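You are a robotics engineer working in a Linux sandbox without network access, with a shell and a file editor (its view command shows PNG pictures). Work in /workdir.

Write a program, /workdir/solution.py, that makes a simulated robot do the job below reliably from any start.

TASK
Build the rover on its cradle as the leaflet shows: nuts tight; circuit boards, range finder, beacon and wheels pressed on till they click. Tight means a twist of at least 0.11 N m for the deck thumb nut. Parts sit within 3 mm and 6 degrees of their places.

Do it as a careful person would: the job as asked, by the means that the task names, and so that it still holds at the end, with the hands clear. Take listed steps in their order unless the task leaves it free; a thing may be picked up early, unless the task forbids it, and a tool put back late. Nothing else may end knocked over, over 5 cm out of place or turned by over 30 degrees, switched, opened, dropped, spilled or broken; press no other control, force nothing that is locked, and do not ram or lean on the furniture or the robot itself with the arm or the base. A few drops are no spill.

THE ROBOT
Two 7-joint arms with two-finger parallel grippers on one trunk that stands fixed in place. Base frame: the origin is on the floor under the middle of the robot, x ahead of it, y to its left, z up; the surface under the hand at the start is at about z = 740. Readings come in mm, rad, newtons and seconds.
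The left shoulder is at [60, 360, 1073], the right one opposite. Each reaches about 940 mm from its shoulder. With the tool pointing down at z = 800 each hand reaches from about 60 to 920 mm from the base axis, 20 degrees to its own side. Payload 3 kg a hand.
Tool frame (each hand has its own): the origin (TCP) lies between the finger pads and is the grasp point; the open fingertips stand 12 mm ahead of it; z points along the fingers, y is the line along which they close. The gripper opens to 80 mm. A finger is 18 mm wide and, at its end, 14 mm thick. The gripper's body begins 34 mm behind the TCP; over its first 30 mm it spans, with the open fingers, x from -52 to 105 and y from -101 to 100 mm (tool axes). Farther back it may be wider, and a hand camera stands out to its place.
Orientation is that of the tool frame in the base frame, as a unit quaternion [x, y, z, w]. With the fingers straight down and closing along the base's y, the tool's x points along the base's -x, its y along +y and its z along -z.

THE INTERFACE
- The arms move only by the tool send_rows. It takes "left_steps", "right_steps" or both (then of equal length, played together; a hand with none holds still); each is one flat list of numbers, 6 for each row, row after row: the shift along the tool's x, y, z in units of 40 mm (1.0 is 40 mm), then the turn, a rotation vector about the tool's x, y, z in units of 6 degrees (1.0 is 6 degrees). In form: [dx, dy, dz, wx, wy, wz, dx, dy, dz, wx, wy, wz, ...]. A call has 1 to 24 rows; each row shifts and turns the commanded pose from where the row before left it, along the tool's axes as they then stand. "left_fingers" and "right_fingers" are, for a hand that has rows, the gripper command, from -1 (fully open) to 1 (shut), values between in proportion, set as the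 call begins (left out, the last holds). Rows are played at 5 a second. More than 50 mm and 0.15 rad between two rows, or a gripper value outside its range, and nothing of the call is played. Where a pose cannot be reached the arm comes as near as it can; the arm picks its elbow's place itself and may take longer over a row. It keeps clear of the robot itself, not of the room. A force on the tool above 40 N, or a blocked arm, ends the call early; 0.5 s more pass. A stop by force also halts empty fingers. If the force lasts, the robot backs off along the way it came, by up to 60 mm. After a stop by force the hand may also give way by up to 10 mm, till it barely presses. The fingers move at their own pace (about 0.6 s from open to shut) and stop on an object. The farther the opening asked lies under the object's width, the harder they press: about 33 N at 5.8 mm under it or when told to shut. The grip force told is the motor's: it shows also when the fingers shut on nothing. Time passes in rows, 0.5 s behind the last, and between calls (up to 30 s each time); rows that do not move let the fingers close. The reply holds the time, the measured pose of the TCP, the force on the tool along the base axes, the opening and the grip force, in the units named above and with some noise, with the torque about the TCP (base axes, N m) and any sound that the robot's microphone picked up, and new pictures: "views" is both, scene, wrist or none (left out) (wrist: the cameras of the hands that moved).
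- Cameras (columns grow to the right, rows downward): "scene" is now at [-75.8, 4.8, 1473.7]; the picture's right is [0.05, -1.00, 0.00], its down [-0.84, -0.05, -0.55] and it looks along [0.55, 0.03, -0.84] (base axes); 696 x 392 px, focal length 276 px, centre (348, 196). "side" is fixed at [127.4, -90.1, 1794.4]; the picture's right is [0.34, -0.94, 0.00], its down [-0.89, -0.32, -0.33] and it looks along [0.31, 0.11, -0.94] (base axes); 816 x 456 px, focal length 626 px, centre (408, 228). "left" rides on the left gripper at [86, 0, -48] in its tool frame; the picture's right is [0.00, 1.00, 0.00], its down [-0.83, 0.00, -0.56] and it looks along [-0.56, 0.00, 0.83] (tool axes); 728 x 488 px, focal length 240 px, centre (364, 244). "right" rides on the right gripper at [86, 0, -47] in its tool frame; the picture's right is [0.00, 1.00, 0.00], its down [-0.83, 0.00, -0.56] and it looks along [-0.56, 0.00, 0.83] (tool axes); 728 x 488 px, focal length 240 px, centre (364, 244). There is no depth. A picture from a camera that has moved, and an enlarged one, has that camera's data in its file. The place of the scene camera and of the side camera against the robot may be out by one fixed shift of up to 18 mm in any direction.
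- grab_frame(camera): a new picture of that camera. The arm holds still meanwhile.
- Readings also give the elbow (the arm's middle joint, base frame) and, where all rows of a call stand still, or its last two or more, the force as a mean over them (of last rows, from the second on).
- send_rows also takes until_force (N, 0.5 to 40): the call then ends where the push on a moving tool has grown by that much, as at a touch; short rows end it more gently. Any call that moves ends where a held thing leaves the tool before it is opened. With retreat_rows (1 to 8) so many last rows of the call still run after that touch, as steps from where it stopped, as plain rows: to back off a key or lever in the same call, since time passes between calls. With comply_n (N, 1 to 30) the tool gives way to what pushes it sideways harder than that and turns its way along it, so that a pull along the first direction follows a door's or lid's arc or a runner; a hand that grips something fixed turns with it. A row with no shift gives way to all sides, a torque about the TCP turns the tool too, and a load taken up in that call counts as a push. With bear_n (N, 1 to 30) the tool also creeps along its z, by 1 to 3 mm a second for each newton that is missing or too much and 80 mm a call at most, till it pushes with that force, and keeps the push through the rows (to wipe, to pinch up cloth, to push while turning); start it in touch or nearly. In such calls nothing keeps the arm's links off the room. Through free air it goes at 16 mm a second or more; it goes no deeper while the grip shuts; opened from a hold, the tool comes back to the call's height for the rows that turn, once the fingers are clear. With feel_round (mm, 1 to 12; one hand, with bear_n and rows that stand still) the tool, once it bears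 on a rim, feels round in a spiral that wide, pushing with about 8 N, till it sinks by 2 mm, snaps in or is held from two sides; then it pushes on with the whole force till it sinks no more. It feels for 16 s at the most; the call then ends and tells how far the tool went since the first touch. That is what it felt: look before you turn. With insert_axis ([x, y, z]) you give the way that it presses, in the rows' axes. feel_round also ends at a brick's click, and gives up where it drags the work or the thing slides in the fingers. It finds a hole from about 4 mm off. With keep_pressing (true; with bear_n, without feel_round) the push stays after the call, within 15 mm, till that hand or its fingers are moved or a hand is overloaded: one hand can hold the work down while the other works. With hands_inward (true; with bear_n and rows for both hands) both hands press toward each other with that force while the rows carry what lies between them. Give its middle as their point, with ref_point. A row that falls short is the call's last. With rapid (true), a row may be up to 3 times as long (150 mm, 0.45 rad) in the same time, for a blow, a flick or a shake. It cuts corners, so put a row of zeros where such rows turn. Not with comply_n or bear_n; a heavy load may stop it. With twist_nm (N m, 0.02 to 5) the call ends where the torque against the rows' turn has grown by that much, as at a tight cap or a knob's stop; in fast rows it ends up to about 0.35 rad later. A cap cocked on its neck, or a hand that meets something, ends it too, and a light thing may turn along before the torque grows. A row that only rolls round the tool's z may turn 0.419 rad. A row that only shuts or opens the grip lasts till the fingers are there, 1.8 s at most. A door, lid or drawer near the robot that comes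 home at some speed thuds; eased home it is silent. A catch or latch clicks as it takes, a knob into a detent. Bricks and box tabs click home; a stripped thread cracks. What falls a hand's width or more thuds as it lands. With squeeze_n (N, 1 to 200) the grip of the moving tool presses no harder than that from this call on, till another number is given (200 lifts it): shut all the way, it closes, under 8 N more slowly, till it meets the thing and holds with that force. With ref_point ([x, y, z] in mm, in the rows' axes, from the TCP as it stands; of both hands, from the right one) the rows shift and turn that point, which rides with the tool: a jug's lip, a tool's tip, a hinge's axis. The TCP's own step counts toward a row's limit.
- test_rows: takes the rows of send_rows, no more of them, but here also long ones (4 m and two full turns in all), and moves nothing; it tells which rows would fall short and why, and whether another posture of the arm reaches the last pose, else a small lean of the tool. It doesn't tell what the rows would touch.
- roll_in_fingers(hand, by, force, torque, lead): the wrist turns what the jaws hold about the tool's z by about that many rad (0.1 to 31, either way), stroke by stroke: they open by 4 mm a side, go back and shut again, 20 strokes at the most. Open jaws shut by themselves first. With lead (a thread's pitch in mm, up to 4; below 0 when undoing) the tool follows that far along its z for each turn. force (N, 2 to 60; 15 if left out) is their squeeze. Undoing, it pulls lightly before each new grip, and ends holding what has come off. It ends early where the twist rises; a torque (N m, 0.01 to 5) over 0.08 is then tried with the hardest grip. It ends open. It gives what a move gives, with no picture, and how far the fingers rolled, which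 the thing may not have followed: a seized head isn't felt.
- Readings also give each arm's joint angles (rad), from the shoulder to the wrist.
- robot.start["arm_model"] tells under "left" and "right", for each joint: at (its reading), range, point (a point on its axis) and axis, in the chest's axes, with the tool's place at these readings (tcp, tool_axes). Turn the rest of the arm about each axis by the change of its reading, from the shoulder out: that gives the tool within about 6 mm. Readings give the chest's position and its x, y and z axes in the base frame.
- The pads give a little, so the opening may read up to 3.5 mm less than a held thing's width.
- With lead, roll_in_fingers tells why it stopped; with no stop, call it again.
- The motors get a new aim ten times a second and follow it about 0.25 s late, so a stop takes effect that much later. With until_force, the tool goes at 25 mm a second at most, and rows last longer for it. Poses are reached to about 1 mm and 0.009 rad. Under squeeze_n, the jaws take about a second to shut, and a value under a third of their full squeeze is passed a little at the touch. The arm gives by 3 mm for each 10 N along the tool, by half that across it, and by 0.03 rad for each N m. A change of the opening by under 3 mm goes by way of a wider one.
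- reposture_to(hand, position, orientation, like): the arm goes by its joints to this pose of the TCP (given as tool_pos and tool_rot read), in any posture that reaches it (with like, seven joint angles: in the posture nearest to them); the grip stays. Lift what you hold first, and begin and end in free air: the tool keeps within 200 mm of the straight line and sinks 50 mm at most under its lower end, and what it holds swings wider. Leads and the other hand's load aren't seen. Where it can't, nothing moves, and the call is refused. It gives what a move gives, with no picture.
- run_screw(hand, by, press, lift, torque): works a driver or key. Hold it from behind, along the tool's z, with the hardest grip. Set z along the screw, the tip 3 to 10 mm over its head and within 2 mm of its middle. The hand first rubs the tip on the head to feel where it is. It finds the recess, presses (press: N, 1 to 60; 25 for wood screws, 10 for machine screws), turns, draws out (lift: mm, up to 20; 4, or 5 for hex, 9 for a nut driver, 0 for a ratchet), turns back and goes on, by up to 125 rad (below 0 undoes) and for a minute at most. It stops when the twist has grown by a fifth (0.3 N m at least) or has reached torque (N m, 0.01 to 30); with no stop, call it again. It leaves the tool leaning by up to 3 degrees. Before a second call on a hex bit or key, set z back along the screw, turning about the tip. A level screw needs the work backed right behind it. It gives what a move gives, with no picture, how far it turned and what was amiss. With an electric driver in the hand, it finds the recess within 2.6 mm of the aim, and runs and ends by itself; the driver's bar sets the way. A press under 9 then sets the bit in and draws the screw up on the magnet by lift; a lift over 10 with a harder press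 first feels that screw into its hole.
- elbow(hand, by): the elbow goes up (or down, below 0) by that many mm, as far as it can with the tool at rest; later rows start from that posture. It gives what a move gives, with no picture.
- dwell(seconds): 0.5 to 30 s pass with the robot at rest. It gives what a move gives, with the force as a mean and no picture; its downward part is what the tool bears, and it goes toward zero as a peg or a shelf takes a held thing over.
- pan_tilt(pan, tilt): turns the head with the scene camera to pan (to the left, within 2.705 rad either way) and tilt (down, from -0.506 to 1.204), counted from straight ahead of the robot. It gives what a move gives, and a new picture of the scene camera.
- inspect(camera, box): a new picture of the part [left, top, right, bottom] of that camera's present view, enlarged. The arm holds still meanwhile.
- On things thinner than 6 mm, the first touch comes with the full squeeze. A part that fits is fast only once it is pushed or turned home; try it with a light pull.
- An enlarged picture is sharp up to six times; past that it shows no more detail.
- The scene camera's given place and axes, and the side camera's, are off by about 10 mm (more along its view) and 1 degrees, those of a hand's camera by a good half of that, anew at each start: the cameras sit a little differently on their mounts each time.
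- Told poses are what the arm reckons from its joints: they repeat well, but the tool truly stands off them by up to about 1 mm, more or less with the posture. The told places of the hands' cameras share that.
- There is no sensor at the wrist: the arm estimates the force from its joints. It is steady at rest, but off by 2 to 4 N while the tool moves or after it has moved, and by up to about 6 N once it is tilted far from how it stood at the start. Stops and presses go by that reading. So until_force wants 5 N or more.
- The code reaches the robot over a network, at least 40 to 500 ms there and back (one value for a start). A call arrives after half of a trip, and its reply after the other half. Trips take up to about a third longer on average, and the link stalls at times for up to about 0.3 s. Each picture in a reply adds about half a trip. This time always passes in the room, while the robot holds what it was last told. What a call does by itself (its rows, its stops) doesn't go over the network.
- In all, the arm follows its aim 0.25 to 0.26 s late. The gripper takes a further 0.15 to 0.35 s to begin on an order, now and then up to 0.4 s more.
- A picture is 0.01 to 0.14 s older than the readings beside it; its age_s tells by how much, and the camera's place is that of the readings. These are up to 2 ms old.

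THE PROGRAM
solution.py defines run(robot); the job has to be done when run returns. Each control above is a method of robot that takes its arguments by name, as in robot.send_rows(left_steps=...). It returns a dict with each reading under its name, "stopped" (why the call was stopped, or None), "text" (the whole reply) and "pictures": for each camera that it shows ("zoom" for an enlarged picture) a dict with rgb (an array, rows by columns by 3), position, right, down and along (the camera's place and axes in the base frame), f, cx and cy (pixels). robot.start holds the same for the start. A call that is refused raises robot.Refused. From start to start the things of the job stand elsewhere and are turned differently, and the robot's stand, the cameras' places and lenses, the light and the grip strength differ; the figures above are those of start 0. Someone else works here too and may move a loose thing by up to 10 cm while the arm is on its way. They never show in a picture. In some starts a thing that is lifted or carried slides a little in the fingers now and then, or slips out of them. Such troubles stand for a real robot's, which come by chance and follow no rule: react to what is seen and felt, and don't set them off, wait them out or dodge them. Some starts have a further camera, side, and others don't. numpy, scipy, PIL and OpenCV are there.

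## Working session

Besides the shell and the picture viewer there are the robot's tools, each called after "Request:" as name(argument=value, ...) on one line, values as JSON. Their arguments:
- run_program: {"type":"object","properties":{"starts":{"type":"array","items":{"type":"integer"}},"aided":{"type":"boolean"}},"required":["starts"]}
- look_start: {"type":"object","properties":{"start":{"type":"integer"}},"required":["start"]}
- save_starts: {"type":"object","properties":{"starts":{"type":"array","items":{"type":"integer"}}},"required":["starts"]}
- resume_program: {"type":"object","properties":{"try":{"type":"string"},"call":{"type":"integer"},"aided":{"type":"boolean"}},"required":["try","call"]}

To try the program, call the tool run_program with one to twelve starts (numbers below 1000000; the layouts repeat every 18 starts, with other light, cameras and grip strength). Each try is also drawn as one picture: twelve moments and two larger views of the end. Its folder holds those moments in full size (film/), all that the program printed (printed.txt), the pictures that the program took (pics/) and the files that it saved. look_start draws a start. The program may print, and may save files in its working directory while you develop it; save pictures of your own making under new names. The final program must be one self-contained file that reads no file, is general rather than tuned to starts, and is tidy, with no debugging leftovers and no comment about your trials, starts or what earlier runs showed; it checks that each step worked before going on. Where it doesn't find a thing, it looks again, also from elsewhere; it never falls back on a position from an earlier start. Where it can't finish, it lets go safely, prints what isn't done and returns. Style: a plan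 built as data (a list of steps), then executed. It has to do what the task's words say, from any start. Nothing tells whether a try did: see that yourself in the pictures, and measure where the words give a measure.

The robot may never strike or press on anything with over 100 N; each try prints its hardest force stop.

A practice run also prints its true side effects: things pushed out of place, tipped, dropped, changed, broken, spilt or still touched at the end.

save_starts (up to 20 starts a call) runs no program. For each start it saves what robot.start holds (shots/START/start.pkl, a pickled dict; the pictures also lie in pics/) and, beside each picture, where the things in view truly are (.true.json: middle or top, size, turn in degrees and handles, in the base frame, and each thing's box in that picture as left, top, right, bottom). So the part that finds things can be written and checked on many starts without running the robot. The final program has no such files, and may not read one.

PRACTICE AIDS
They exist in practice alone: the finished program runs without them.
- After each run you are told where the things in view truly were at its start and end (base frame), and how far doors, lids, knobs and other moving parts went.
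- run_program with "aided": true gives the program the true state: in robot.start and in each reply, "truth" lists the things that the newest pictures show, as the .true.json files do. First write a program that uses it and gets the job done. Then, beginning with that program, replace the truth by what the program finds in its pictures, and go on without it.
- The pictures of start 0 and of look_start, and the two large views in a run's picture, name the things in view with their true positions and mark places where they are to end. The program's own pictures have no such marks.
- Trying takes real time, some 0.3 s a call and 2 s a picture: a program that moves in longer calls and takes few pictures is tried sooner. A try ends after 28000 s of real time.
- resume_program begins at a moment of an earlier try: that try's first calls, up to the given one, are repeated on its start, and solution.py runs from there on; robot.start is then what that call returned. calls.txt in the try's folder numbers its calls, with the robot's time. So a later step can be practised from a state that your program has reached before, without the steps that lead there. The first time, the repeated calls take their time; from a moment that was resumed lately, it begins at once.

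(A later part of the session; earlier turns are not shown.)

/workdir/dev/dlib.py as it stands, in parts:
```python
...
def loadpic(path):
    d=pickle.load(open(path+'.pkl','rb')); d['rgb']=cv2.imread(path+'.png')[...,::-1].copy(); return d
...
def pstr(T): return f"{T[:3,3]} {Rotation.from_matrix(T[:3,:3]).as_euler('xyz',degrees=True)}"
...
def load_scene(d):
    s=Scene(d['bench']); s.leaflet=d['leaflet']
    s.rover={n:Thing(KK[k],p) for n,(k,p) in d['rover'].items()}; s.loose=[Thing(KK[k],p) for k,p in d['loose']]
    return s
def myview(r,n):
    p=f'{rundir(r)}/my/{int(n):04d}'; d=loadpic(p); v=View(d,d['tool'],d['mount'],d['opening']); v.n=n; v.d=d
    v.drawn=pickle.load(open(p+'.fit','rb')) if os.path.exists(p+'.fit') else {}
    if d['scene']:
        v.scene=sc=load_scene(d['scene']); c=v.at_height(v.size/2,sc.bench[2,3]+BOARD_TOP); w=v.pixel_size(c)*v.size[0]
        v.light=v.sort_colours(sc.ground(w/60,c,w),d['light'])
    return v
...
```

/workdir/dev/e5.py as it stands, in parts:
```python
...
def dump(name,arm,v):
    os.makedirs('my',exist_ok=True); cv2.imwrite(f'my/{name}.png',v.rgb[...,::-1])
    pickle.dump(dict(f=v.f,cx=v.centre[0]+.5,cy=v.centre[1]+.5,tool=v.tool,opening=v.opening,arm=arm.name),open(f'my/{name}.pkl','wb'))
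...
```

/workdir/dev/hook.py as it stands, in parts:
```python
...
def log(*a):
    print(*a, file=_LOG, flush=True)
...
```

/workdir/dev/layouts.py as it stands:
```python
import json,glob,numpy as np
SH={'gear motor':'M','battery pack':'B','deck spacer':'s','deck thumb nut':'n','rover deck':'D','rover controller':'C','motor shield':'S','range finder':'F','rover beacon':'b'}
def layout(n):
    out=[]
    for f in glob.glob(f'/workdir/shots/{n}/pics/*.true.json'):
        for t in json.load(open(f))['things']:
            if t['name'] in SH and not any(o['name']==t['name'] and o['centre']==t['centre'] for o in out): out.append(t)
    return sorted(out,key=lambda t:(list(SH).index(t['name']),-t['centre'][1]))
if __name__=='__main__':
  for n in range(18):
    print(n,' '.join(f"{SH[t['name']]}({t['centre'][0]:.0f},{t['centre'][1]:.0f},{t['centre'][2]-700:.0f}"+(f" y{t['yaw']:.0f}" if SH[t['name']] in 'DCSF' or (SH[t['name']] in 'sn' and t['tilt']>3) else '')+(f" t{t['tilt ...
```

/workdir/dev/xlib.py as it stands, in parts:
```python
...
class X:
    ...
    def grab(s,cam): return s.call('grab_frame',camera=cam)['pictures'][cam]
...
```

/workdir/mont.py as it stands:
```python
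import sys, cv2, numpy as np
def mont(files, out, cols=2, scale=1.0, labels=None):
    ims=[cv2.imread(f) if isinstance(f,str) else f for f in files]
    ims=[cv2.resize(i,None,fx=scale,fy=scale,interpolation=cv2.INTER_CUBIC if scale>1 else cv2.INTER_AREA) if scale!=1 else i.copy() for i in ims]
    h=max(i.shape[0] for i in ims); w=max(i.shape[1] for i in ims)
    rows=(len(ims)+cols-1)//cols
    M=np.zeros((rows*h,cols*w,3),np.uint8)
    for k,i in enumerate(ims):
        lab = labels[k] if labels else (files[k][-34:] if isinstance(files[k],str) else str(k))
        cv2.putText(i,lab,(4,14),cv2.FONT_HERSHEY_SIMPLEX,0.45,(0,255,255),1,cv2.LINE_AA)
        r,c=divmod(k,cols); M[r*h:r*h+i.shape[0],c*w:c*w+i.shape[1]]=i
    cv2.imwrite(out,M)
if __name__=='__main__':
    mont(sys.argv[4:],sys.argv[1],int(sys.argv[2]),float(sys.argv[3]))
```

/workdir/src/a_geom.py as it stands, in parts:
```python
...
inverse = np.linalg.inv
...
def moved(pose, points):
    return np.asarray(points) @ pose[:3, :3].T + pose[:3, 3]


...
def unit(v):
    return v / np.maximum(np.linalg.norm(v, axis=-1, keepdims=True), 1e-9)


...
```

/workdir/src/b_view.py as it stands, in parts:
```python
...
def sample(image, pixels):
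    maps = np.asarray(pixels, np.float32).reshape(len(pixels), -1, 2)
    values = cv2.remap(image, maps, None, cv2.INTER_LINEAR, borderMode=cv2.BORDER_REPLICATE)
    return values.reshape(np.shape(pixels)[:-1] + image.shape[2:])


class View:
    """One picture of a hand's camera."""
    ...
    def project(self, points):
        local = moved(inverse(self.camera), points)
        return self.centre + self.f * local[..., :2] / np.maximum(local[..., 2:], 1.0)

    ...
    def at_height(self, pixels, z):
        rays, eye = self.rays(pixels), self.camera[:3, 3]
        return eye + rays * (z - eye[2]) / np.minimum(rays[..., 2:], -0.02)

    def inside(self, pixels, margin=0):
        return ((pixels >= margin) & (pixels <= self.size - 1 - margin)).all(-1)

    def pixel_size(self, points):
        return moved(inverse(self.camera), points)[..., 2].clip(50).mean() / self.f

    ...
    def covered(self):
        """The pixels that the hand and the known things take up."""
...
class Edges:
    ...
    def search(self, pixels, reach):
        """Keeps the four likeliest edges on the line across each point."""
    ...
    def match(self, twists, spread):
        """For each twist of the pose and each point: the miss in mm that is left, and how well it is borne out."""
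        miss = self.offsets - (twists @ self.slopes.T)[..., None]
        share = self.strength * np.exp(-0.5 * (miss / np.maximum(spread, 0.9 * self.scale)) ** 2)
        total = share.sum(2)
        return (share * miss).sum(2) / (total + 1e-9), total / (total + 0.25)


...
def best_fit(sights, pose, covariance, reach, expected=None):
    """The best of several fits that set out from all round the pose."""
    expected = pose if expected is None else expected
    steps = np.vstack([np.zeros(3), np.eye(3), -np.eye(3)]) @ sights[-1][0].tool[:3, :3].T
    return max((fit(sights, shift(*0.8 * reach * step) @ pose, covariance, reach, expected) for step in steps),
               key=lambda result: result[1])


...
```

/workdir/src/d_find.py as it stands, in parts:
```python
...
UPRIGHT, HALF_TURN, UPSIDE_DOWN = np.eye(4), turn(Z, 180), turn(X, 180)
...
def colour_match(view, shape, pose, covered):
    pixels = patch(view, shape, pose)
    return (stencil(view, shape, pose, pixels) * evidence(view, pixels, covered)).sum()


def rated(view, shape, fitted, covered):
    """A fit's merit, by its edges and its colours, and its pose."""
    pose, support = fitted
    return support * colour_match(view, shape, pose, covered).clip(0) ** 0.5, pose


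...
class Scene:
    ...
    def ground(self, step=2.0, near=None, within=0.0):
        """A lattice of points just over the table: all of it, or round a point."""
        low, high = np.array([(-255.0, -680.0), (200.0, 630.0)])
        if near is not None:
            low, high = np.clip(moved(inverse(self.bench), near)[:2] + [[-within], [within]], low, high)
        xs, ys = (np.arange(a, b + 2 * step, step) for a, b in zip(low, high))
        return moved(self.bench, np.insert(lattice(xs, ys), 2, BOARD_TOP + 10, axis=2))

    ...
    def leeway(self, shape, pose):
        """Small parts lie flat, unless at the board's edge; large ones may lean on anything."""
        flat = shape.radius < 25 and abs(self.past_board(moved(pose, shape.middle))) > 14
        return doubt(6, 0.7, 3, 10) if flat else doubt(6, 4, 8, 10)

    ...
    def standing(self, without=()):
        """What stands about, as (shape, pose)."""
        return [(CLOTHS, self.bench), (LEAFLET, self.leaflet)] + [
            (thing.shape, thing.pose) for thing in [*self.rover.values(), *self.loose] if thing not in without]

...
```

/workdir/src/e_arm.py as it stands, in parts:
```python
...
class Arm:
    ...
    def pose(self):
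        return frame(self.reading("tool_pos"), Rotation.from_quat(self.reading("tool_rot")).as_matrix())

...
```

View /workdir/v/ov.png

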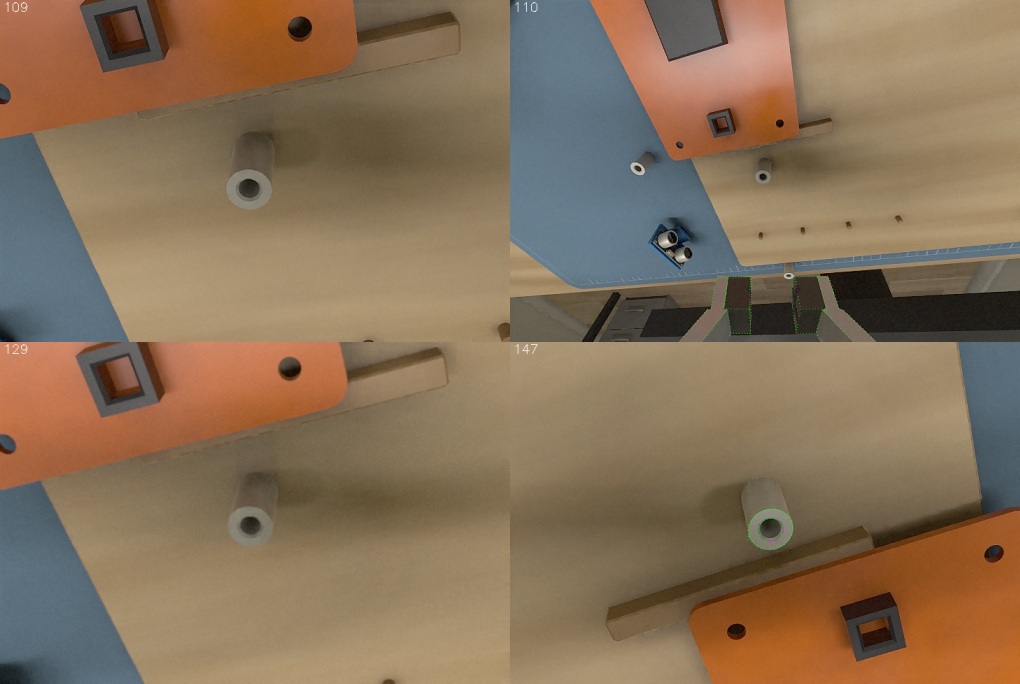

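```bash
cd /workdir; cat > dev/t.py <<'EOF'
exec(open('/workdir/dev/dlib.py').read())
for run,n in (('018_start131',109),('018_start131',110),('018_start131',129),('018_start131',147),('018_start132',348),('018_start132',343),('018_start123',164),('018_start123',165)):
    try: v=myview(run,n)
    except Exception as e: print(run,n,e); continue
    sc=v.scene; c=v.at_height(v.size/2,760)
    th=min([t for t in sc.loose if t.kind.name in ('spacer','beacon')],key=lambda t:np.linalg.norm(t.centre-c))
    v.hiders=v.hand+sc.standing([th])
    f=best_fit([(v,th.shape)],th.pose,sc.leeway(th.shape,th.pose),4)
    print(run,n,th.kind.name,pstr(f[0]),'support',round(f[1],2),'colour',round(float(colour_match(v,th.shape,f[0],v.covered())),2),'merit',rated(v,th.shape,f,v.covered())[0], [ (round(m,2),p[:3,3]) for m,p in search(v,th.kind,sc.ground(1.5,th.centre,30),sc.floor,sc.leeway)])
EOF
python3 dev/t.py; cat src/b_view.py
```

```text
018_start131 109 spacer [517.44 127.16 759.02] [  0.5   -0.39 -65.14] support 0.57 colour 0.31 merit 0.31451931447598586 [(np.float64(0.32), array([517.14, 127.25, 758.45]))]
018_start131 110 spacer [517.24 127.08 758.73] [  0.19  -0.24 -60.32] support 0.49 colour 0.12 merit 0.1670246171190783 []
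018_start131 129 spacer [518.26 126.33 759.58] [ -0.05   0.01 -58.41] support 0.5 colour 0.26 merit 0.25678736414138276 [(np.float64(0.26), array([518.02, 126.44, 759.05]))]
018_start131 147 spacer [517.11 127.31 759.81] [ -0.36   0.34 -66.96] support 0.66 colour 0.52 merit 0.4772645782873728 [(np.float64(0.49), array([517.35, 127.29, 759.28]))]
018_start132 348 beacon [428.77 133.59 747.09] [0.27 0.17 3.79] support 0.01 colour 0.0 merit 1.2664586094990309e-05 []
018_start132 343 beacon [431.81 133.35 747.14] [0.5  0.45 2.51] support 0.01 colour -0.0 merit 0.0 []
018_start123 164 spacer [388.42 327.36 759.72] [0.3  0.71 5.48] support 0.51 colour 0.42 merit 0.32609899518006524 [(np.float64(0.33), array([388.39, 327.36, 759.8 ]))]
018_start123 165 spacer [389.27 327.29 757.81] [0.51 1.5  5.65] support 0.46 colour 0.29 merit 0.2484985814560251 []


# ----------------------------------------------------------------------------
# Pictures and the fitting of shapes to them
# ----------------------------------------------------------------------------

# For each material: the scatter of its hue, and its colours from shade to glare. Wood and mat lead with their usual one.
PALETTE = {
    "wood": (0.025, [(145, 115, 74), (205, 166, 110), (105, 82, 50), (72, 55, 33), (60, 41, 20), (42, 31, 17)]),
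    "mat": (0.018, [(55, 72, 80), (84, 106, 116), (38, 50, 55), (24, 32, 35)]),
    "black": (0.035, [(11, 12, 11), (16, 13, 9), (29, 23, 14), (31, 29, 26), (41, 35, 27), (56, 53, 49)]),
    "yellow": (0.056, [(68, 45, 7), (73, 51, 16), (83, 54, 4), (154, 112, 15), (165, 122, 31), (172, 134, 50)]),
    "orange": (0.04, [(152, 61, 12), (149, 63, 20), (157, 70, 31), (149, 72, 40), (155, 83, 57), (167, 105, 81), (88, 36, 10)]),
    "red": (0.048, [(71, 22, 16), (103, 22, 16), (97, 26, 20), (114, 44, 38), (114, 59, 53), (134, 95, 86)]),
    "green": (0.06, [(42, 69, 25), (53, 67, 28), (40, 85, 33), (39, 100, 38), (81, 114, 65)]),
    "blue": (0.05, [(22, 35, 49), (38, 43, 51), (18, 52, 75), (27, 52, 71), (36, 67, 106), (56, 79, 111), (75, 90, 109)]),
    "white": (0.03, [(160, 152, 131), (164, 161, 152), (225, 216, 192)]),
    "shade": (0.024, [(62, 60, 53), (84, 68, 46), (99, 84, 62), (101, 92, 76)]),
    "metal": (0.05, [(45, 42, 36), (81, 80, 74), (106, 84, 55), (125, 112, 87), (203, 196, 177)])}
TO_HUES = np.array([[1 / 3, 1, 0], [1 / 3, -1, -1], [1 / 3, 0, 1]], np.float32)


def tone(rgb):
    return np.log(np.asarray(rgb, np.float32) + 20)


def sample(image, pixels):
    maps = np.asarray(pixels, np.float32).reshape(len(pixels), -1, 2)
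    values = cv2.remap(image, maps, None, cv2.INTER_LINEAR, borderMode=cv2.BORDER_REPLICATE)
    return values.reshape(np.shape(pixels)[:-1] + image.shape[2:])


class View:
    """One picture of a hand's camera."""

    def __init__(self, picture, tool, mount, opening):
        self.tool, self.camera, self.opening = tool, tool @ mount, opening
        self.hand = [(PALM, tool)] + [(FINGER, tool @ pose) for pose in finger_poses(opening)]
        self.hiders, self.table = self.hand, None
        self.f, self.centre = picture["f"], np.array([picture["cx"], picture["cy"]]) - 0.5
        self.rgb, self.size = picture["rgb"], np.array(picture["rgb"].shape[1::-1])
        self.tones = cv2.GaussianBlur(tone(self.rgb), (0, 0), 0.9)
        self.grain = 1.5 * np.median(np.abs(np.diff(self.tones[::7], axis=1))) + 0.002

    def project(self, points):
        local = moved(inverse(self.camera), points)
        return self.centre + self.f * local[..., :2] / np.maximum(local[..., 2:], 1.0)

    def rays(self, pixels):
        flat = (np.asarray(pixels, float) - self.centre) / self.f
        return unit(np.concatenate([flat, np.ones_like(flat[..., :1])], -1)) @ self.camera[:3, :3].T

    def at_height(self, pixels, z):
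        rays, eye = self.rays(pixels), self.camera[:3, 3]
        return eye + rays * (z - eye[2]) / np.minimum(rays[..., 2:], -0.02)

    def inside(self, pixels, margin=0):
        return ((pixels >= margin) & (pixels <= self.size - 1 - margin)).all(-1)

    def pixel_size(self, points):
        return moved(inverse(self.camera), points)[..., 2].clip(50).mean() / self.f

    def cast(self, shape, pose, pixels):
        return shape.cast(moved(inverse(pose), self.camera[:3, 3]), self.rays(pixels) @ pose[:3, :3])

    def free_depth(self, pixels):
        """How far each pixel's ray goes before something other than the sought thing stops it."""
        eye, rays, depth = self.camera[:3, 3], self.rays(pixels), np.full(len(pixels), np.inf)
        for shape, pose in self.hiders:
            toward = moved(pose, shape.middle) - eye
            if (rays @ toward).max(initial=0) ** 2 >= toward @ toward - shape.radius ** 2:
                depth = np.minimum(depth, shape.cast(moved(inverse(pose), eye), rays @ pose[:3, :3])[0])
        return depth

    def covered(self):
        """The pixels that the hand and the known things take up."""
        mask = np.zeros(self.size[::-1], np.uint8)
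        for shape, pose in self.hiders:
            for hull in shape.hulls:
                pixels = self.project(moved(pose, hull)).clip(-9000, 9000).astype(np.int32)
                if (moved(inverse(self.camera) @ pose, hull)[:, 2] > 1).any():
                    cv2.fillConvexPoly(mask, cv2.convexHull(pixels), 1)
        return cv2.dilate(mask, np.ones((5, 5), np.uint8))

    def sort_colours(self, ground, light):
        """Judges the light by the wood and mat among the ground points, then rates each colour in the picture."""
        pixels = self.project(ground)
        pixels = pixels[self.inside(pixels)][:30000]
        usual = tone([PALETTE[name][1][0] for name in ("wood", "mat")])
        lights = (sample(self.tones, pixels)[:, None] - usual).reshape(-1, 3) if len(pixels) else np.zeros((0, 3))
        for tolerance in (0.15, 0.08, 0.05):
            alike = lights[np.linalg.norm((lights - light) @ TO_HUES[:, 1:], axis=1) < tolerance]
            if len(alike) > 0.05 * len(pixels):
                light = np.median(alike @ TO_HUES, axis=0) @ np.linalg.inv(TO_HUES)
        levels = ((cv2.GaussianBlur(self.tones, (0, 0), 0.8) - tone(0)) / 0.025).astype(np.int32)
        codes = (levels[..., 0] << 14) + (levels[..., 1] << 7) + levels[..., 2]
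        present = np.bincount(codes.ravel()) > 0
        self.codes = (np.cumsum(present, dtype=np.int32) - 1)[codes]
        hues = ((((np.flatnonzero(present)[:, None] >> [14, 7, 0]) & 127) + 0.5) * 0.025 + tone(0)) @ TO_HUES
        density = []
        for scatter, colours in PALETTE.values():
            scatter = np.hypot(scatter, 0.015 + self.grain)
            apart = (hues[:, None] - np.minimum(tone(colours) + light, tone(255)) @ TO_HUES) / [0.22, scatter, scatter]
            density.append((1 + (apart ** 2).sum(2).min(1) / 8) ** -5.5 * (0.04 / scatter) ** 2)
        density = np.array(density)
        rivalry = np.where(np.arange(len(density)) <= MAT, 2.0, 0.3)[:, None] * density
        rivals = np.array([np.delete(rivalry, [i, METAL], 0).max(0) for i in range(len(density))])
        self.table = np.vstack([density / (density + rivals + 0.002), np.full(len(hues), 0.5)]).T.astype(np.float32)
        self.table[:, SHADE] = self.table[:, [WHITE, SHADE]].max(1)
        self.table[:, METAL] = 0.6 * (density[METAL] / (density[METAL] + 0.01)) * (1 - 0.5 * self.table[:, :2].max(1))
        return light

    def likeness(self, pixels, material=slice(None)):
        """From 0 to 1: how much the pixels look like a material, or like each."""
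        x, y = np.moveaxis(np.round(pixels).clip(0, self.size - 1).astype(int), -1, 0)
        return self.table[self.codes[y, x], material]


def doubt(across, up, tilt, yaw, axes=np.eye(3)):
    """The covariance of a pose that is known to within so many mm and degrees; across and tilt may be pairs."""
    spread = np.kron(np.eye(2), axes) * np.r_[np.ones(2) * across, up, np.radians(np.r_[np.ones(2) * tilt, yaw])]
    return spread @ spread.T


class Edges:
    """The visible edge points of a shape in a view, each with the picture's edges found beside it."""

    def __init__(self, view, shape, pose, reach):
        self.view = view
        eye = view.camera[:3, 3]
        scale = view.pixel_size(moved(pose, shape.corners))
        points, along = shape.outline(moved(inverse(pose), eye), 4 * scale)
        world = moved(pose, points)
        pixels = view.project(world)
        world, along, pixels = (values[view.inside(pixels, 3)] for values in (world, along, pixels))
        across = unit(view.project(world + 0.1 * along @ pose[:3, :3].T) - pixels)[:, ::-1] * [1, -1]
        distance = np.linalg.norm(world - eye, axis=1)
        (depth_a, face_a), (depth_b, face_b) = (view.cast(shape, pose, pixels + s * across) for s in (-0.8, 0.8))
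        kinds = shape.looks(np.c_[face_a, face_b], pose)
        creased = (shape.normals[face_a] * shape.normals[face_b]).sum(1) < 0.9
        keep = np.maximum(depth_a, depth_b) > distance - 0.4 - 3 * scale
        keep &= np.where((kinds < 0).any(1), (kinds >= 0).any(1), creased | (shape.materials[face_a] != shape.materials[face_b]))
        for s in (-1, 1):
            keep[keep] = view.free_depth(pixels[keep] + s * across[keep] * (2 + 0.3 / scale)) > distance[keep] - 1.5
        self.points, self.across, self.kinds, self.count = world[keep], across[keep], kinds[keep], keep.sum()
        if self.count:
            local = moved(inverse(view.camera), self.points)
            self.scale = local[:, 2:] / view.f
            direction = np.c_[self.across, -(self.across * local[:, :2]).sum(1) / local[:, 2]] @ view.camera[:3, :3].T
            self.slopes = np.c_[direction, np.cross(self.points - pose[:3, 3], direction)]
            self.noise = (0.05 + 0.5 * scale) ** 2 * (1 + self.count / 60)
            self.bias = doubt(0.1, 0.1, 0.1, 0.1)
            self.bias[:3, :3] += np.outer(pose[:3, 3] - eye, pose[:3, 3] - eye) * (0.15 / shape.radius) ** 2
            self.search(pixels[keep], max(reach / scale, 4.0))

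    def search(self, pixels, reach):
        """Keeps the four likeliest edges on the line across each point."""
        view, across = self.view, self.across
        steps = np.arange(-np.ceil(reach) - 2, np.ceil(reach) + 3)
        line = pixels[:, None] + steps[:, None] * across[:, None]
        aside = (across[:, ::-1] * [1, -1])[:, None]
        tones = sum(sample(view.tones, line + k * aside) for k in (-2, 0, 2)) / 3
        slope = np.linalg.norm(tones[:, 2:] - tones[:, :-2], axis=2) / 2
        before, here, after = slope[:, :-2], slope[:, 1:-1], slope[:, 2:]
        peak = (here > before) & (here >= after)
        offsets = steps[2:-2] + np.where(peak, 0.5 * (after - before) / np.maximum(2 * here - before - after, 1e-6), 0)
        strength = (here - 1.5 * view.grain).clip(0)
        strength = peak * strength / (strength + 0.03) * view.inside(line[:, 2:-2], 2)
        strength *= np.minimum(1, 1.5 * here / cv2.dilate(here, np.ones((1, 9), np.uint8)).clip(1e-6))
        if view.table is not None:
            strength *= self.colour_support(line[:, 2:-2])
        best = np.argsort(-strength * np.exp(-0.5 * (offsets / reach) ** 2), axis=1)[:, :4]
        self.strength = np.take_along_axis(strength, best, 1)
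        self.offsets = np.take_along_axis(offsets, best, 1) * self.scale

    def colour_support(self, line):
        """How well the colours on both sides of each place on the lines suit the expected materials."""
        support = np.ones(line.shape[:2])
        for side, sign in enumerate((-1, 1)):
            own, other = self.kinds[:, [side]], self.kinds[:, [1 - side]]
            pixels = line + sign * 3 * self.across[:, None]
            support *= np.where(own >= 0, np.minimum(1, 0.25 + 1.5 * self.view.likeness(pixels, own)),
                                1 - 0.6 * self.view.likeness(pixels, other) * (other < METAL))
        return support

    def match(self, twists, spread):
        """For each twist of the pose and each point: the miss in mm that is left, and how well it is borne out."""
        miss = self.offsets - (twists @ self.slopes.T)[..., None]
        share = self.strength * np.exp(-0.5 * (miss / np.maximum(spread, 0.9 * self.scale)) ** 2)
        total = share.sum(2)
        return (share * miss).sum(2) / (total + 1e-9), total / (total + 0.25)


def fit(sights, pose, covariance, reach, expected=None):
    """Draws the pose to where the shapes' edges are in the views; sights lists (view, shape).

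    Each stage halves the reach, and follows several first guesses side by side.
    Gives the pose and the share of the edges that the pictures bear out.
    """
    expected, prior, support = pose if expected is None else expected, inverse(covariance), 0.0
    around = np.radians(range(0, 360, 45))
    guesses = np.zeros((len(around) + 1, 6))
    guesses[1:, :3] = np.c_[np.cos(around), np.sin(around)] @ sights[-1][0].camera[:3, :2].T
    for span in reach / 2 ** np.arange(np.ceil(np.log2(max(reach / 0.6, 1))) + 1):
        seen = [edges for edges in (Edges(view, shape, pose, span) for view, shape in sights) if edges.count > 5]
        if not seen:
            break
        twists, home = 0.6 * span * guesses, twist_between(pose, expected)
        for spread in span * np.array([0.5, 0.4, 0.3, 0.25, 0.2, 0.2]):
            information, pull = prior, ((home - twists) @ prior)[..., None]
            for edges in seen:
                miss, weight = edges.match(twists, spread)
                weighted = edges.slopes.T * weight[:, None] / edges.noise
                sure = weighted @ edges.slopes
                damping = inverse(np.eye(6) + sure @ edges.bias)
                information, pull = information + damping @ sure, pull + damping @ (weighted @ miss[..., None])
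            twists = twists + np.linalg.solve(information, pull)[..., 0]
        supports = np.hstack([edges.match(twists, max(0.15 * span, 0.12))[1] for edges in seen]).mean(1)
        supports -= 0.01 * np.log1p(((twists - home) @ prior * (twists - home)).sum(1))
        pose, support = nudged(pose, twists[supports.argmax()]), supports.max()
    return pose, support


def best_fit(sights, pose, covariance, reach, expected=None):
    """The best of several fits that set out from all round the pose."""
    expected = pose if expected is None else expected
    steps = np.vstack([np.zeros(3), np.eye(3), -np.eye(3)]) @ sights[-1][0].tool[:3, :3].T
    return max((fit(sights, shift(*0.8 * reach * step) @ pose, covariance, reach, expected) for step in steps),
               key=lambda result: result[1])


def belied(view, shape, pose):
    """Whether the view should show the shape at this pose, and does not."""
    edges = Edges(view, shape, pose, 1.0)
    return edges.count > 40 and edges.match(np.zeros((1, 6)), 0.3)[1].mean() < 0.25


def calibrate(views):
    """The camera's true mount, from pictures of the fingers at different openings with the arm at rest."""
    grid = np.arange(-18, 19, 2.0)
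    offsets = np.array(list(itertools.product(grid, grid, grid)))
    pad = Shape(FINGER.solids[:1]).skin(4.0)
    greys, score = [cv2.GaussianBlur(view.tones.mean(2), (0, 0), 2) for view in views], 0
    for view, grey in zip(views, greys):
        view.hiders, view.camera = [], inverse(view.tool) @ view.camera
        points = np.vstack([moved(pose, pad) for pose in finger_poses(view.opening)])
        darker = np.max(greys, axis=0) - grey
        score = score + sample(darker.clip(0, 0.5) - grey, view.project(points + offsets[:, None])).mean(1)
    sights = [(view, Shape([solid for pose in finger_poses(view.opening) for solid in placed(pose, FINGER.solids)]))
              for view in views]
    pose, support = fit(sights, shift(*offsets[score.argmax()]), doubt(8, 8, 1.5, 1.5), 4.0)
    return inverse(pose) @ views[0].camera, support
```

```bash
cd /workdir; cat > dev/slips.py <<'EOF'
import glob,re,sys
for f in sorted(glob.glob('/workdir/runs/*/log.txt')):
    step=None; grab=None; ch=None; picks=0
    L=open(f).read().split('\n')
    for i,l in enumerate(L):
        if l.startswith('==='): step=l[4:].split(' after')[0]
        m=re.search(r'rover v.* at \[\s*([-\d.]+)\s+([-\d.]+)',l)
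        if m: ch=(float(m[1]),float(m[2]))
        m=re.match(r'#(\d+) (\d+)s (\w+) (\w).*-> \[([-\d.]+), ([-\d.]+), ([-\d.]+)\].* w([\d.]+) g([\d.]+)',l)
        if not m: continue
        n,t,hand,p,w=int(m[1]),int(m[2]),m[4],[float(m[k]) for k in (5,6,7)],float(m[8])
        if "_fingers': 1.0" in l and w>5: grab=(t,hand,p,w,n); picks+=1
        elif grab and hand==grab[1] and ("_fingers'" in l or 'roll' in l): grab=None
        elif grab and ('left the tool' in l or (hand==grab[1] and w<grab[3]-4)):
            print(f.split('/')[-2],step,'#',n,'calls after',n-grab[4],'dt',t-grab[0],'moved',[round(a-b) for a,b in zip(p,grab[2])] if hand==grab[1] else '-','rel rover',ch and [round(p[0]-ch[0]),round(p[1]-ch[1]),round(p[2]-776)], 'pick',picks); grab=None
EOF
python3 dev/slips.py; ls runs | wc -l; sed -n 1,141p src/c_parts.py
```

```text
015_start100 rear right spacer # 125 calls after 1 dt 1 moved [0, 0, 60] rel rover [53, 109, 53] pick 5
015_start102 deck # 174 calls after 1 dt 2 moved [0, 0, 60] rel rover [9, 261, 56] pick 8
015_start108 battery # 34 calls after 1 dt 2 moved [0, 0, 60] rel rover [-3, -235, 52] pick 1
015_start108 controller # 355 calls after 1 dt 2 moved [0, 0, 60] rel rover [-44, -436, 38] pick 16
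018_start122 rear right nut # 277 calls after 1 dt 1 moved [0, 0, 60] rel rover [-95, -113, 47] pick 11
018_start123 battery # 34 calls after 1 dt 1 moved [-1, 0, 61] rel rover [-83, -386, 44] pick 1
018_start123 range finder # 455 calls after 1 dt 2 moved [0, 0, 60] rel rover [72, -297, 59] pick 19
018_start123 range finder # 540 calls after 1 dt 1 moved [0, 1, 60] rel rover [34, -279, 53] pick 22
018_start129 right wheel # 434 calls after 2 dt 3 moved [-9, 71, 52] rel rover [53, -82, 58] pick 19
73


# ----------------------------------------------------------------------------
# The kit and the hand. Parts are drawn as they stand in the finished rover:
# x to its rear, z up, the origin in the middle of the underside.
# ----------------------------------------------------------------------------

SIDES = (1, -1)
POSTS = [(76, 40), (76, -40), (-76, 40), (-76, -40)]


def pocket(x, y, height):
    """The four chamfered walls of a pocket on the chassis."""
    (x0, x1), (y0, y1) = sorted(x), sorted(y)

    def ring(inset):
        return np.array([(x0 + inset, y0 + inset), (x1 - inset, y0 + inset),
                         (x1 - inset, y1 - inset), (x0 + inset, y1 - inset)])

    return [loft("black", [([ring(0)[k - 1], ring(0)[k], ring(wall)[k], ring(wall)[k - 1]], z)
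                           for wall, z in ((3, 0), (3, height - 2.5), (1.9, height))], 2) for k in range(4)]


def can(material, x, radius, half_width):
    """A length of the motor's round body with its two flats."""
    arc = np.linspace(-1, 1, 7) * np.arcsin(half_width / radius)
    outline = radius * np.array([(np.cos(t), np.sin(t)) for t in np.r_[arc + np.pi / 2, arc - np.pi / 2]])
    return loft(material, [(outline, end) for end in x], 0)


CHASSIS = Shape(
    [block("black", (-88, 88), (-53, 53), (-3.6, 0), radius=6.5)]
    + pocket((-59.5, -14.5), (-38.5, 38.5), 6)
    + [wall for s in SIDES for wall in pocket((-5.5, 66.5), (27 * s, 53 * s), 7)]
    + [rod("metal", post, [(0, 2.4), (28.7, 2.4), (31, 1.5)], sides=12) for post in POSTS])

BATTERY = Shape([
    block("blue", (-19, 19), (-35, 35), (0, 19), radius=4, bevel=2),
    block("white", (-13, 13), (-28, 28), (18.9, 19.05))])

MOTOR = Shape([
    block("yellow", (-4.5, 32), (-9.5, 9.5), (-11, 11), radius=1, bevel=0.9),
    can("yellow", (-12.5, -4), 11, 7.85), can("metal", (-27.6, -12.5), 10.5, 7.5), can("black", (-31.6, -27.6), 10.5, 7.5),
    rod("white", (0, 20.5), [(9.5, 3.5), (15.5, 3.5)], axis=1, sides=16),
    rod("white", (0, 20.5), [(15.5, 2.7), (22.7, 2.7), (23.5, 2)], axis=1, sides=16)])

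SPACER = Shape([
    rod("white", (0, 0), [(-11, 6), (11, 6)]),
    rod("hole", (0, 0), [(-11.03, 3.5), (11.03, 3.5)], sides=16)])

DECK = Shape(
    [block("orange", (-88, 88), (-53, 53), (0, 3), radius=6.3),
     block("black", (-24, 24), (-18, 18), (3, 13)),
     rod("black", (66, 0), [(3, 8), (11, 8)]),
     block("black", (-74, -58), (-8, 8), (3, 11))]
    + [rod("hole", post, [(2.9, 2.75), (3.02, 2.75)], sides=12) for post in POSTS])

NUT = Shape([
    rod("black", (0, 0), [(0, 6), (3, 6)]),
    rod("black", (0, 0), [(3, 9), (4, 9.7), (11, 9.7), (12, 9)]),
    rod("hole", (0, 0), [(-0.03, 2.8), (12.03, 2.8)], sides=16)])

CONTROLLER = Shape(
    [block("metal", (-35, 35), (-28, 28), (0, 7.6)),
     block("blue", (-34.2, 34.2), (-27, 27), (7.6, 9.3)),
     block("metal", (19.1, 35), (3.1, 14.8), (9.3, 16.7)),
     block("black", (21.5, 34.5), (-15.1, -7), (9.3, 16.8)),
     block("black", (-14, 9.8), (-8, 0), (9.3, 10.8))]
    + [block("black", (-25.9, 17.8), (22.2 * s, 26.6 * s), (9.3, 17.7)) for s in SIDES])

SHIELD = Shape(
    [block("red", (-31, 31), (-27, 27), (6, 7.6)),
     block("green", (-29.7, -22.3), (-15.4, 15.4), (7.6, 16.8))]
    + [block("black", (-21, 21), (22.1 * s, 26.9 * s), (7.6, 16)) for s in SIDES]
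    + [block("black", (-9.5, 9.5), (5.5 * s, 12.5 * s), (7.6, 9.2)) for s in SIDES])

FINDER = Shape(
    [block("blue", (-4, 4), (-4, 4), (0, 7)),
     block("blue", (-8, 8), (-10.8, 10.8), (7, 11)),
     block("blue", (4, 8), (-24, 24), (11, 41), axis=0, radius=0.6, bevel=0.5),
     block("black", (1, 2.5), (-22.6, 22.6), (18.8, 39.3))]
    + [rod("metal", (13 * s, 29), [(-11, 8), (1, 8)], axis=0) for s in SIDES]
    + [rod("black", (13 * s, 29), [(-11.05, 6.3), (-10, 6.3)], axis=0, sides=16) for s in SIDES])

BEACON = Shape([
    rod("black", (0, 0), [(0, 3), (8.2, 3)], sides=12),
    rod("black", (0, 0), [(8.2, 11), (13.7, 11)]),
    rod("green", (0, 0), [(13.7, 9.7)] + [(25.6 + 9.6 * np.sin(t), 9.8 * np.cos(t)) for t in np.radians(range(0, 81, 16))])])

WHEEL = Shape([
    rod("black", (0, 0), [(-9, 28.3), (-7.8, 29.6), (7.8, 29.6), (9, 28.3)], sides=32),
    rod("yellow", (0, 0), [(-9.05, 23), (9.05, 23)], sides=32)])

BOARD_TOP, MAT_TOP = -28.0, -36.0
TABLE = Shape([
    block("wood", (-200, 120), (-340, 340), (MAT_TOP, BOARD_TOP), radius=8),
    block("mat", (-225, 320), (-690, 640), (MAT_TOP - 2, MAT_TOP))])
FIXTURES = Shape(placed(shift(z=BOARD_TOP), (
    [block("wood", (-161, -143), (35, 54), (0, 12)), rod("wood", (-152, -45), [(0, 9), (12, 9)], sides=12)]
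    + [rod("wood", (-145, y), [(0, 2), (8, 2)], sides=8) for y in (162, 208, 254, 300)]
    + [block("wood", (x - 3, x + 3), (219, 305), (0, 10)) for x in (-40, 60)]
    + [block("wood", x, (53 * s, 57 * s), (0, 28)) for x in ((-35, -14), (4, 19)) for s in SIDES]
    + [block("wood", (-92, 92), (-42, 42), (0, 24.4))]
    + [block("wood", (42, 78), (150 * s + 9.5 * t, 150 * s + 13.5 * t), (0, 9.4)) for s in SIDES for t in SIDES]
    + [block("wood", (60 + 18 * t, 60 + 24 * t), (137 * s, 163 * s), (0, 5)) for s in SIDES for t in SIDES])))
LABEL = Shape([block("white", (-195.5, -179), (-330, -256), (BOARD_TOP - 2, BOARD_TOP - 1))])
CLOTHS = Shape([
    rod("shade", centre, [(MAT_TOP, radius), (MAT_TOP + 25, radius - 10), (MAT_TOP + 50, radius - 45)], sides=12)
    for centre, radius in (((140, 500), 108), ((340, 490), 115), ((180, -465), 88), ((155, -590), 100))])
ROOM = Shape([
    block("shade", (540, 640), (-850, 800), (MAT_TOP, 900)), block("shade", (-400, 640), (-850, -675), (MAT_TOP, 900)),
    block("shade", (-240, 640), (640, 800), (MAT_TOP, 200)), block("wood", (-240, 640), (-850, 800), (-80, MAT_TOP))])
LEAFLET = Shape([loft("shade", [([(-x, -210), (x, -210), (x, 210), (-x, 210)], z) for x, z in ((151, 0), (1, 263))], 2)])


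def finger_solids():
    pad = [(-4.7, -8.7), (9.2, -8.7), (11.4, -7.7), (12.4, -5.5), (12.4, 5.5), (11.4, 7.7), (9.2, 8.7), (-4.7, 8.7)]

    def section(half, y0, y1):
        return [(-half, y0), (half, y0), (half, y1), (-half, y1)]

    return [loft("black", [(pad, 0), (pad, 9.5)], 1),
            loft("metal", [(pad, 9.5), (pad, 14.4)], 1),
            loft("metal", [(section(10.5, 17.8, 25.3), -22.5), (section(8.7, 8.1, 15.8), -4.7)], 2),
            block("metal", (-10.5, 10.5), (11.6, 25.3), (-40, -22.5))]


FINGER = Shape(finger_solids())
PALM = Shape([loft("white", [([(-x, -103), (x, -103), (x, 103), (-x, 103)], z) for x, z in ((32, -112), (21, -36))], 2)])
HAND = Shape(
    PALM.solids
    + [block("black", (-52, -28), (-17, 17), (-84, -45)),
       block("black", (20, 80), (-6, 6), (-98, -68)),
       block("white", (-35, 75), (-100, 100), (-150, -108)),
       rod("white", (0, 0), [(-270, 55), (-112, 50)], sides=8)]
    + placed(shift(90, 0, -66) @ turn(Y, -34), [block("black", (-16, 16), (-16, 16), (-15, 15))]))
MOUNT = frame((85.7, 0, -47.5), Rotation.from_euler("xyz", (-34.2, 0, 90), degrees=True).as_matrix())


def finger_poses(opening):
    return [turn(Z, angle) @ shift(y=opening / 2) for angle in (0, 180)]
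```

```bash
cd /workdir; python3 dev/ov.py 018_start129 427 443 447 449 -s 0.7 -r; ls pics v | head -80
```

```text
pics:

v:
a.png
b.png
c.png
ov.png
p1.txt
p2.txt
t.png
```

View /workdir/v/ov.png

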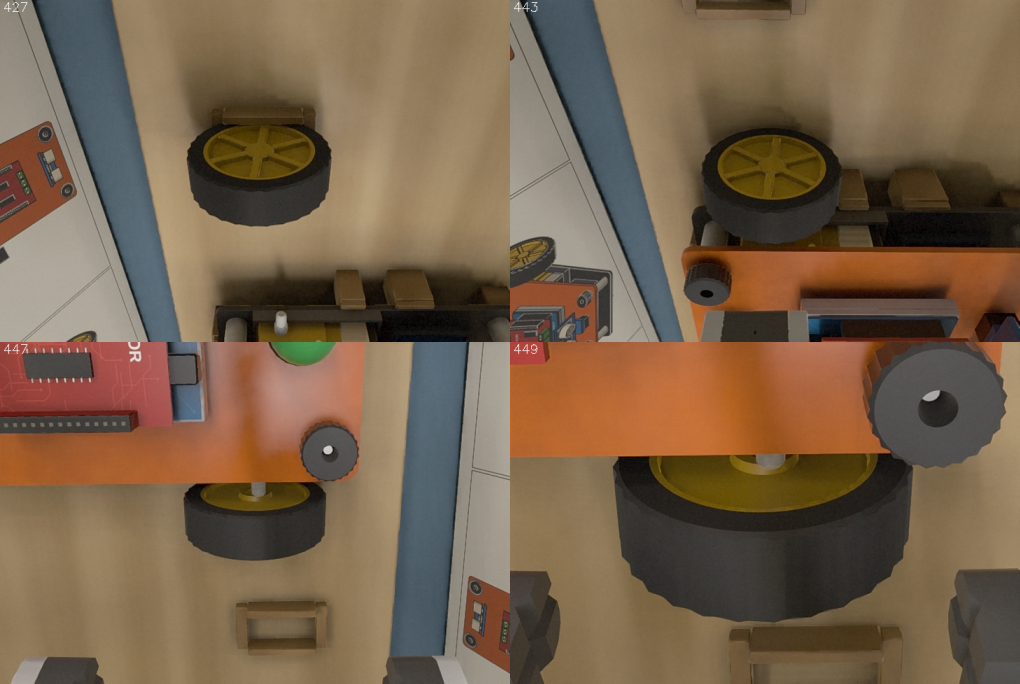

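```bash
cd /workdir; cat > dev/spk.py <<'EOF'
exec(open('/workdir/dev/dlib.py').read())
def spoke(view,pose):
    side=np.sign(moved(inverse(pose),view.camera[:3,3])[2])
    ang=np.radians(np.arange(0,360,3)); out=[]
    pts=moved(pose,[[(r*np.cos(a),r*np.sin(a),8.5*side) for r in range(10,19)] for a in ang])
    px=view.project(pts); vis=(view.inside(px)&(sample(view.covered(),px)==0)).all(1)
    ring=sample(view.tones,px).mean((1,2))
    bend=np.abs(np.roll(ring,2)+np.roll(ring,-2)-2*ring)
    ok=vis&np.roll(vis,2)&np.roll(vis,-2)
    F=np.abs(np.fft.rfft(ring))/60
    eye=unit(moved(inverse(pose),view.camera[:3,3]))
    return side,ok.mean(),bend[ok].mean() if ok.any() else 0,np.sqrt((F[[6,12,18,24]]**2).sum()),np.sqrt((F[[9,15,21,27]]**2).sum()),abs(eye[2]),view.pixel_size(pose[:3,3]),view.grain
rows=[]
for r in sorted(glob.glob('/workdir/runs/01[5-8]*')):
    for f in sorted(glob.glob(r+'/my/*.fit')):
        dr=pickle.load(open(f,'rb')); ws=[T for k,(kn,T) in dr.items() if k in('wheel','wheel0','wheel1')]
        if not ws: continue
        n=int(f[-8:-4]); p=f[:-4]; d=loadpic(p); v=View(d,d['tool'],d['mount'],d['opening']); sc=load_scene(d['scene'])
        v.hiders=v.hand+sc.standing([t for t in sc.loose if t.kind.name=='wheel'])
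        for T in ws[:1] if 'wheel' in dr else ws:
            if abs(T[2,2])>0.5 or not v.inside(v.project(T[:3,3]),10): continue
            T=max(T,T@UPSIDE_DOWN,key=lambda P:P[:3,2]@(T[:3,3]-sc.bench[:3,3]))
            rows.append((r[-12:],n,*spoke(v,T),d['opening']))
pickle.dump(rows,open('dev/spk.pkl','wb'))
A=np.array([r[2:] for r in rows]); print(len(A))
for name,sel in (('near',A[:,6]<0.45),('far',A[:,6]>=0.45)):
  for s in (1,-1):
    m=sel&(A[:,0]==s)&(A[:,1]>0.6)&(A[:,5]>0.3)
    print(name,s,m.sum(),'of',(sel&(A[:,0]==s)).sum())
    if m.any():
      for k,t in ((2,'bend'),(3,'six'),(4,'other'),(7,'grain'),(6,'px')): print('   ',t,np.percentile(A[m,k],[0,2,10,50,90,98,100]).round(4).tolist())
EOF
python3 dev/spk.py
```

```text
514
near 1 83 of 169
    bend [0.0441, 0.048, 0.0582, 0.0758, 0.0916, 0.0961, 0.0979]
    six [0.0464, 0.0483, 0.053, 0.0738, 0.1225, 0.185, 0.1908]
    other [0.0041, 0.0047, 0.0061, 0.0094, 0.015, 0.0243, 0.0437]
    grain [0.0064, 0.0064, 0.007, 0.0089, 0.0138, 0.0175, 0.0182]
    px [0.1573, 0.1593, 0.1612, 0.2972, 0.3059, 0.4264, 0.4339]
near -1 30 of 45
    bend [0.006, 0.0064, 0.0072, 0.0106, 0.0666, 0.0699, 0.0705]
    six [0.0013, 0.0015, 0.0019, 0.0042, 0.0561, 0.0642, 0.0688]
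    other [0.0013, 0.0013, 0.0015, 0.0031, 0.0064, 0.0069, 0.0074]
    grain [0.0065, 0.0065, 0.0067, 0.0087, 0.0184, 0.0191, 0.0196]
    px [0.1551, 0.1558, 0.1565, 0.2405, 0.3004, 0.3008, 0.3009]
far 1 0 of 293
far -1 0 of 7
```

```bash
cd /workdir; cat > dev/t.py <<'EOF'
import pickle,numpy as np
np.set_printoptions(precision=3,suppress=True,linewidth=200)
rows=pickle.load(open('dev/spk.pkl','rb'))
print('inner with spokes'); 
for r in rows:
    if r[2]==-1 and r[4]>0.02 and r[8]<.45: print(r[:2],np.array(r[2:]))
print('outer, not used')
for r in [r for r in rows if r[2]==1 and r[8]<.45 and not(r[3]>.6 and r[7]>.3)][::6]: print(r[:2],np.array(r[2:]))
print('far')
for r in [r for r in rows if r[8]>=.45][::25]: print(r[:2],np.array(r[2:]))
EOF
python3 dev/t.py
```

```text
inner with spokes
('015_start103', 576) [-1.     1.     0.07   0.061  0.005  0.897  0.226  0.018 58.8  ]
('015_start103', 578) [-1.     0.242  0.051  0.029  0.021  0.89   0.202  0.021 58.8  ]
('015_start103', 583) [-1.     1.     0.066  0.056  0.006  0.897  0.225  0.019 58.8  ]
('015_start103', 585) [-1.     0.283  0.069  0.026  0.021  0.891  0.205  0.021 58.8  ]
('015_start103', 590) [-1.     1.     0.069  0.057  0.006  0.897  0.225  0.02  58.8  ]
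('015_start103', 592) [-1.     0.275  0.075  0.044  0.023  0.89   0.205  0.02  58.8  ]
('015_start109', 417) [-1.     1.     0.071  0.069  0.007  0.768  0.225  0.01  59.   ]
('018_start122', 482) [-1.     0.325  0.024  0.058  0.027  0.842  0.219  0.02  58.7  ]
outer, not used
('015_start102', 408) [ 1.     0.     0.     0.071  0.004  0.879  0.198  0.016 59.   ]
('015_start102', 437) [ 1.     0.408  0.069  0.05   0.005  0.952  0.181  0.009 59.   ]
('015_start103', 447) [ 1.     0.     0.     0.066  0.006  0.897  0.194  0.01  58.8  ]
('015_start103', 488) [ 1.     0.458  0.007  0.003  0.001  0.992  0.246  0.01  59.   ]
('015_start104', 487) [ 1.     0.475  0.071  0.06   0.007  0.919  0.165  0.008 59.   ]
('015_start109', 378) [ 1.     0.508  0.073  0.062  0.008  0.885  0.193  0.012 58.8  ]
('017_start114', 220) [ 1.     0.     0.     0.071  0.007  0.892  0.191  0.01  58.7  ]
('017_start117', 217) [ 1.     0.     0.     0.085  0.01   0.878  0.199  0.017 58.8  ]
('017_start117', 245) [ 1.     0.     0.     0.078  0.009  0.894  0.203  0.018 59.   ]
('018_start122', 505) [ 1.     0.     0.     0.085  0.005  0.865  0.203  0.018 58.9  ]
('018_start124', 492) [ 1.     0.     0.     0.066  0.006  0.855  0.216  0.01  58.8  ]
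('018_start130', 452) [ 1.     0.     0.     0.069  0.002  0.85   0.228  0.009 58.8  ]
('018_start132', 476) [ 1.     0.     0.     0.076  0.003  0.873  0.203  0.012 58.9  ]
('018_start134', 444) [ 1.     0.     0.     0.074  0.011  0.891  0.194  0.011 58.8  ]
('018_start135', 485) [ 1.     0.     0.     0.069  0.005  0.874  0.208  0.014 58.8  ]
far
('015_start100', 15) [ 1.     1.     0.042  0.101  0.029  0.189  0.594  0.014 80.1  ]
('015_start103', 16) [ 1.     1.     0.039  0.1    0.015  0.183  0.612  0.008 79.5  ]
('015_start105', 405) [ 1.     1.     0.028  0.067  0.014  0.131  0.618  0.008 79.5  ]
('015_start105', 608) [ 1.     1.     0.067  0.156  0.03   0.246  0.579  0.007 80.   ]
('015_start106', 186) [ 1.     1.     0.063  0.178  0.019  0.185  0.617  0.009 80.1  ]
('015_start109', 15) [ 1.     1.     0.036  0.068  0.029  0.208  0.599  0.011 79.7  ]
('015_start110', 359) [ 1.     1.     0.049  0.151  0.025  0.188  0.614  0.008 79.6  ]
('016_start114', 15) [ 1.     0.85   0.047  0.104  0.017  0.188  0.578  0.011 79.6  ]
('017_start113', 16) [ 1.     1.     0.062  0.124  0.036  0.224  0.559  0.009 79.9  ]
('018_start123', 16) [ 1.     1.     0.04   0.101  0.021  0.179  0.605  0.009 79.5  ]
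('018_start126', 178) [ 1.     1.     0.058  0.157  0.016  0.211  0.591  0.008 79.6  ]
('018_start131', 23) [ 1.     1.     0.057  0.155  0.017  0.192  0.584  0.01  79.9  ]
```

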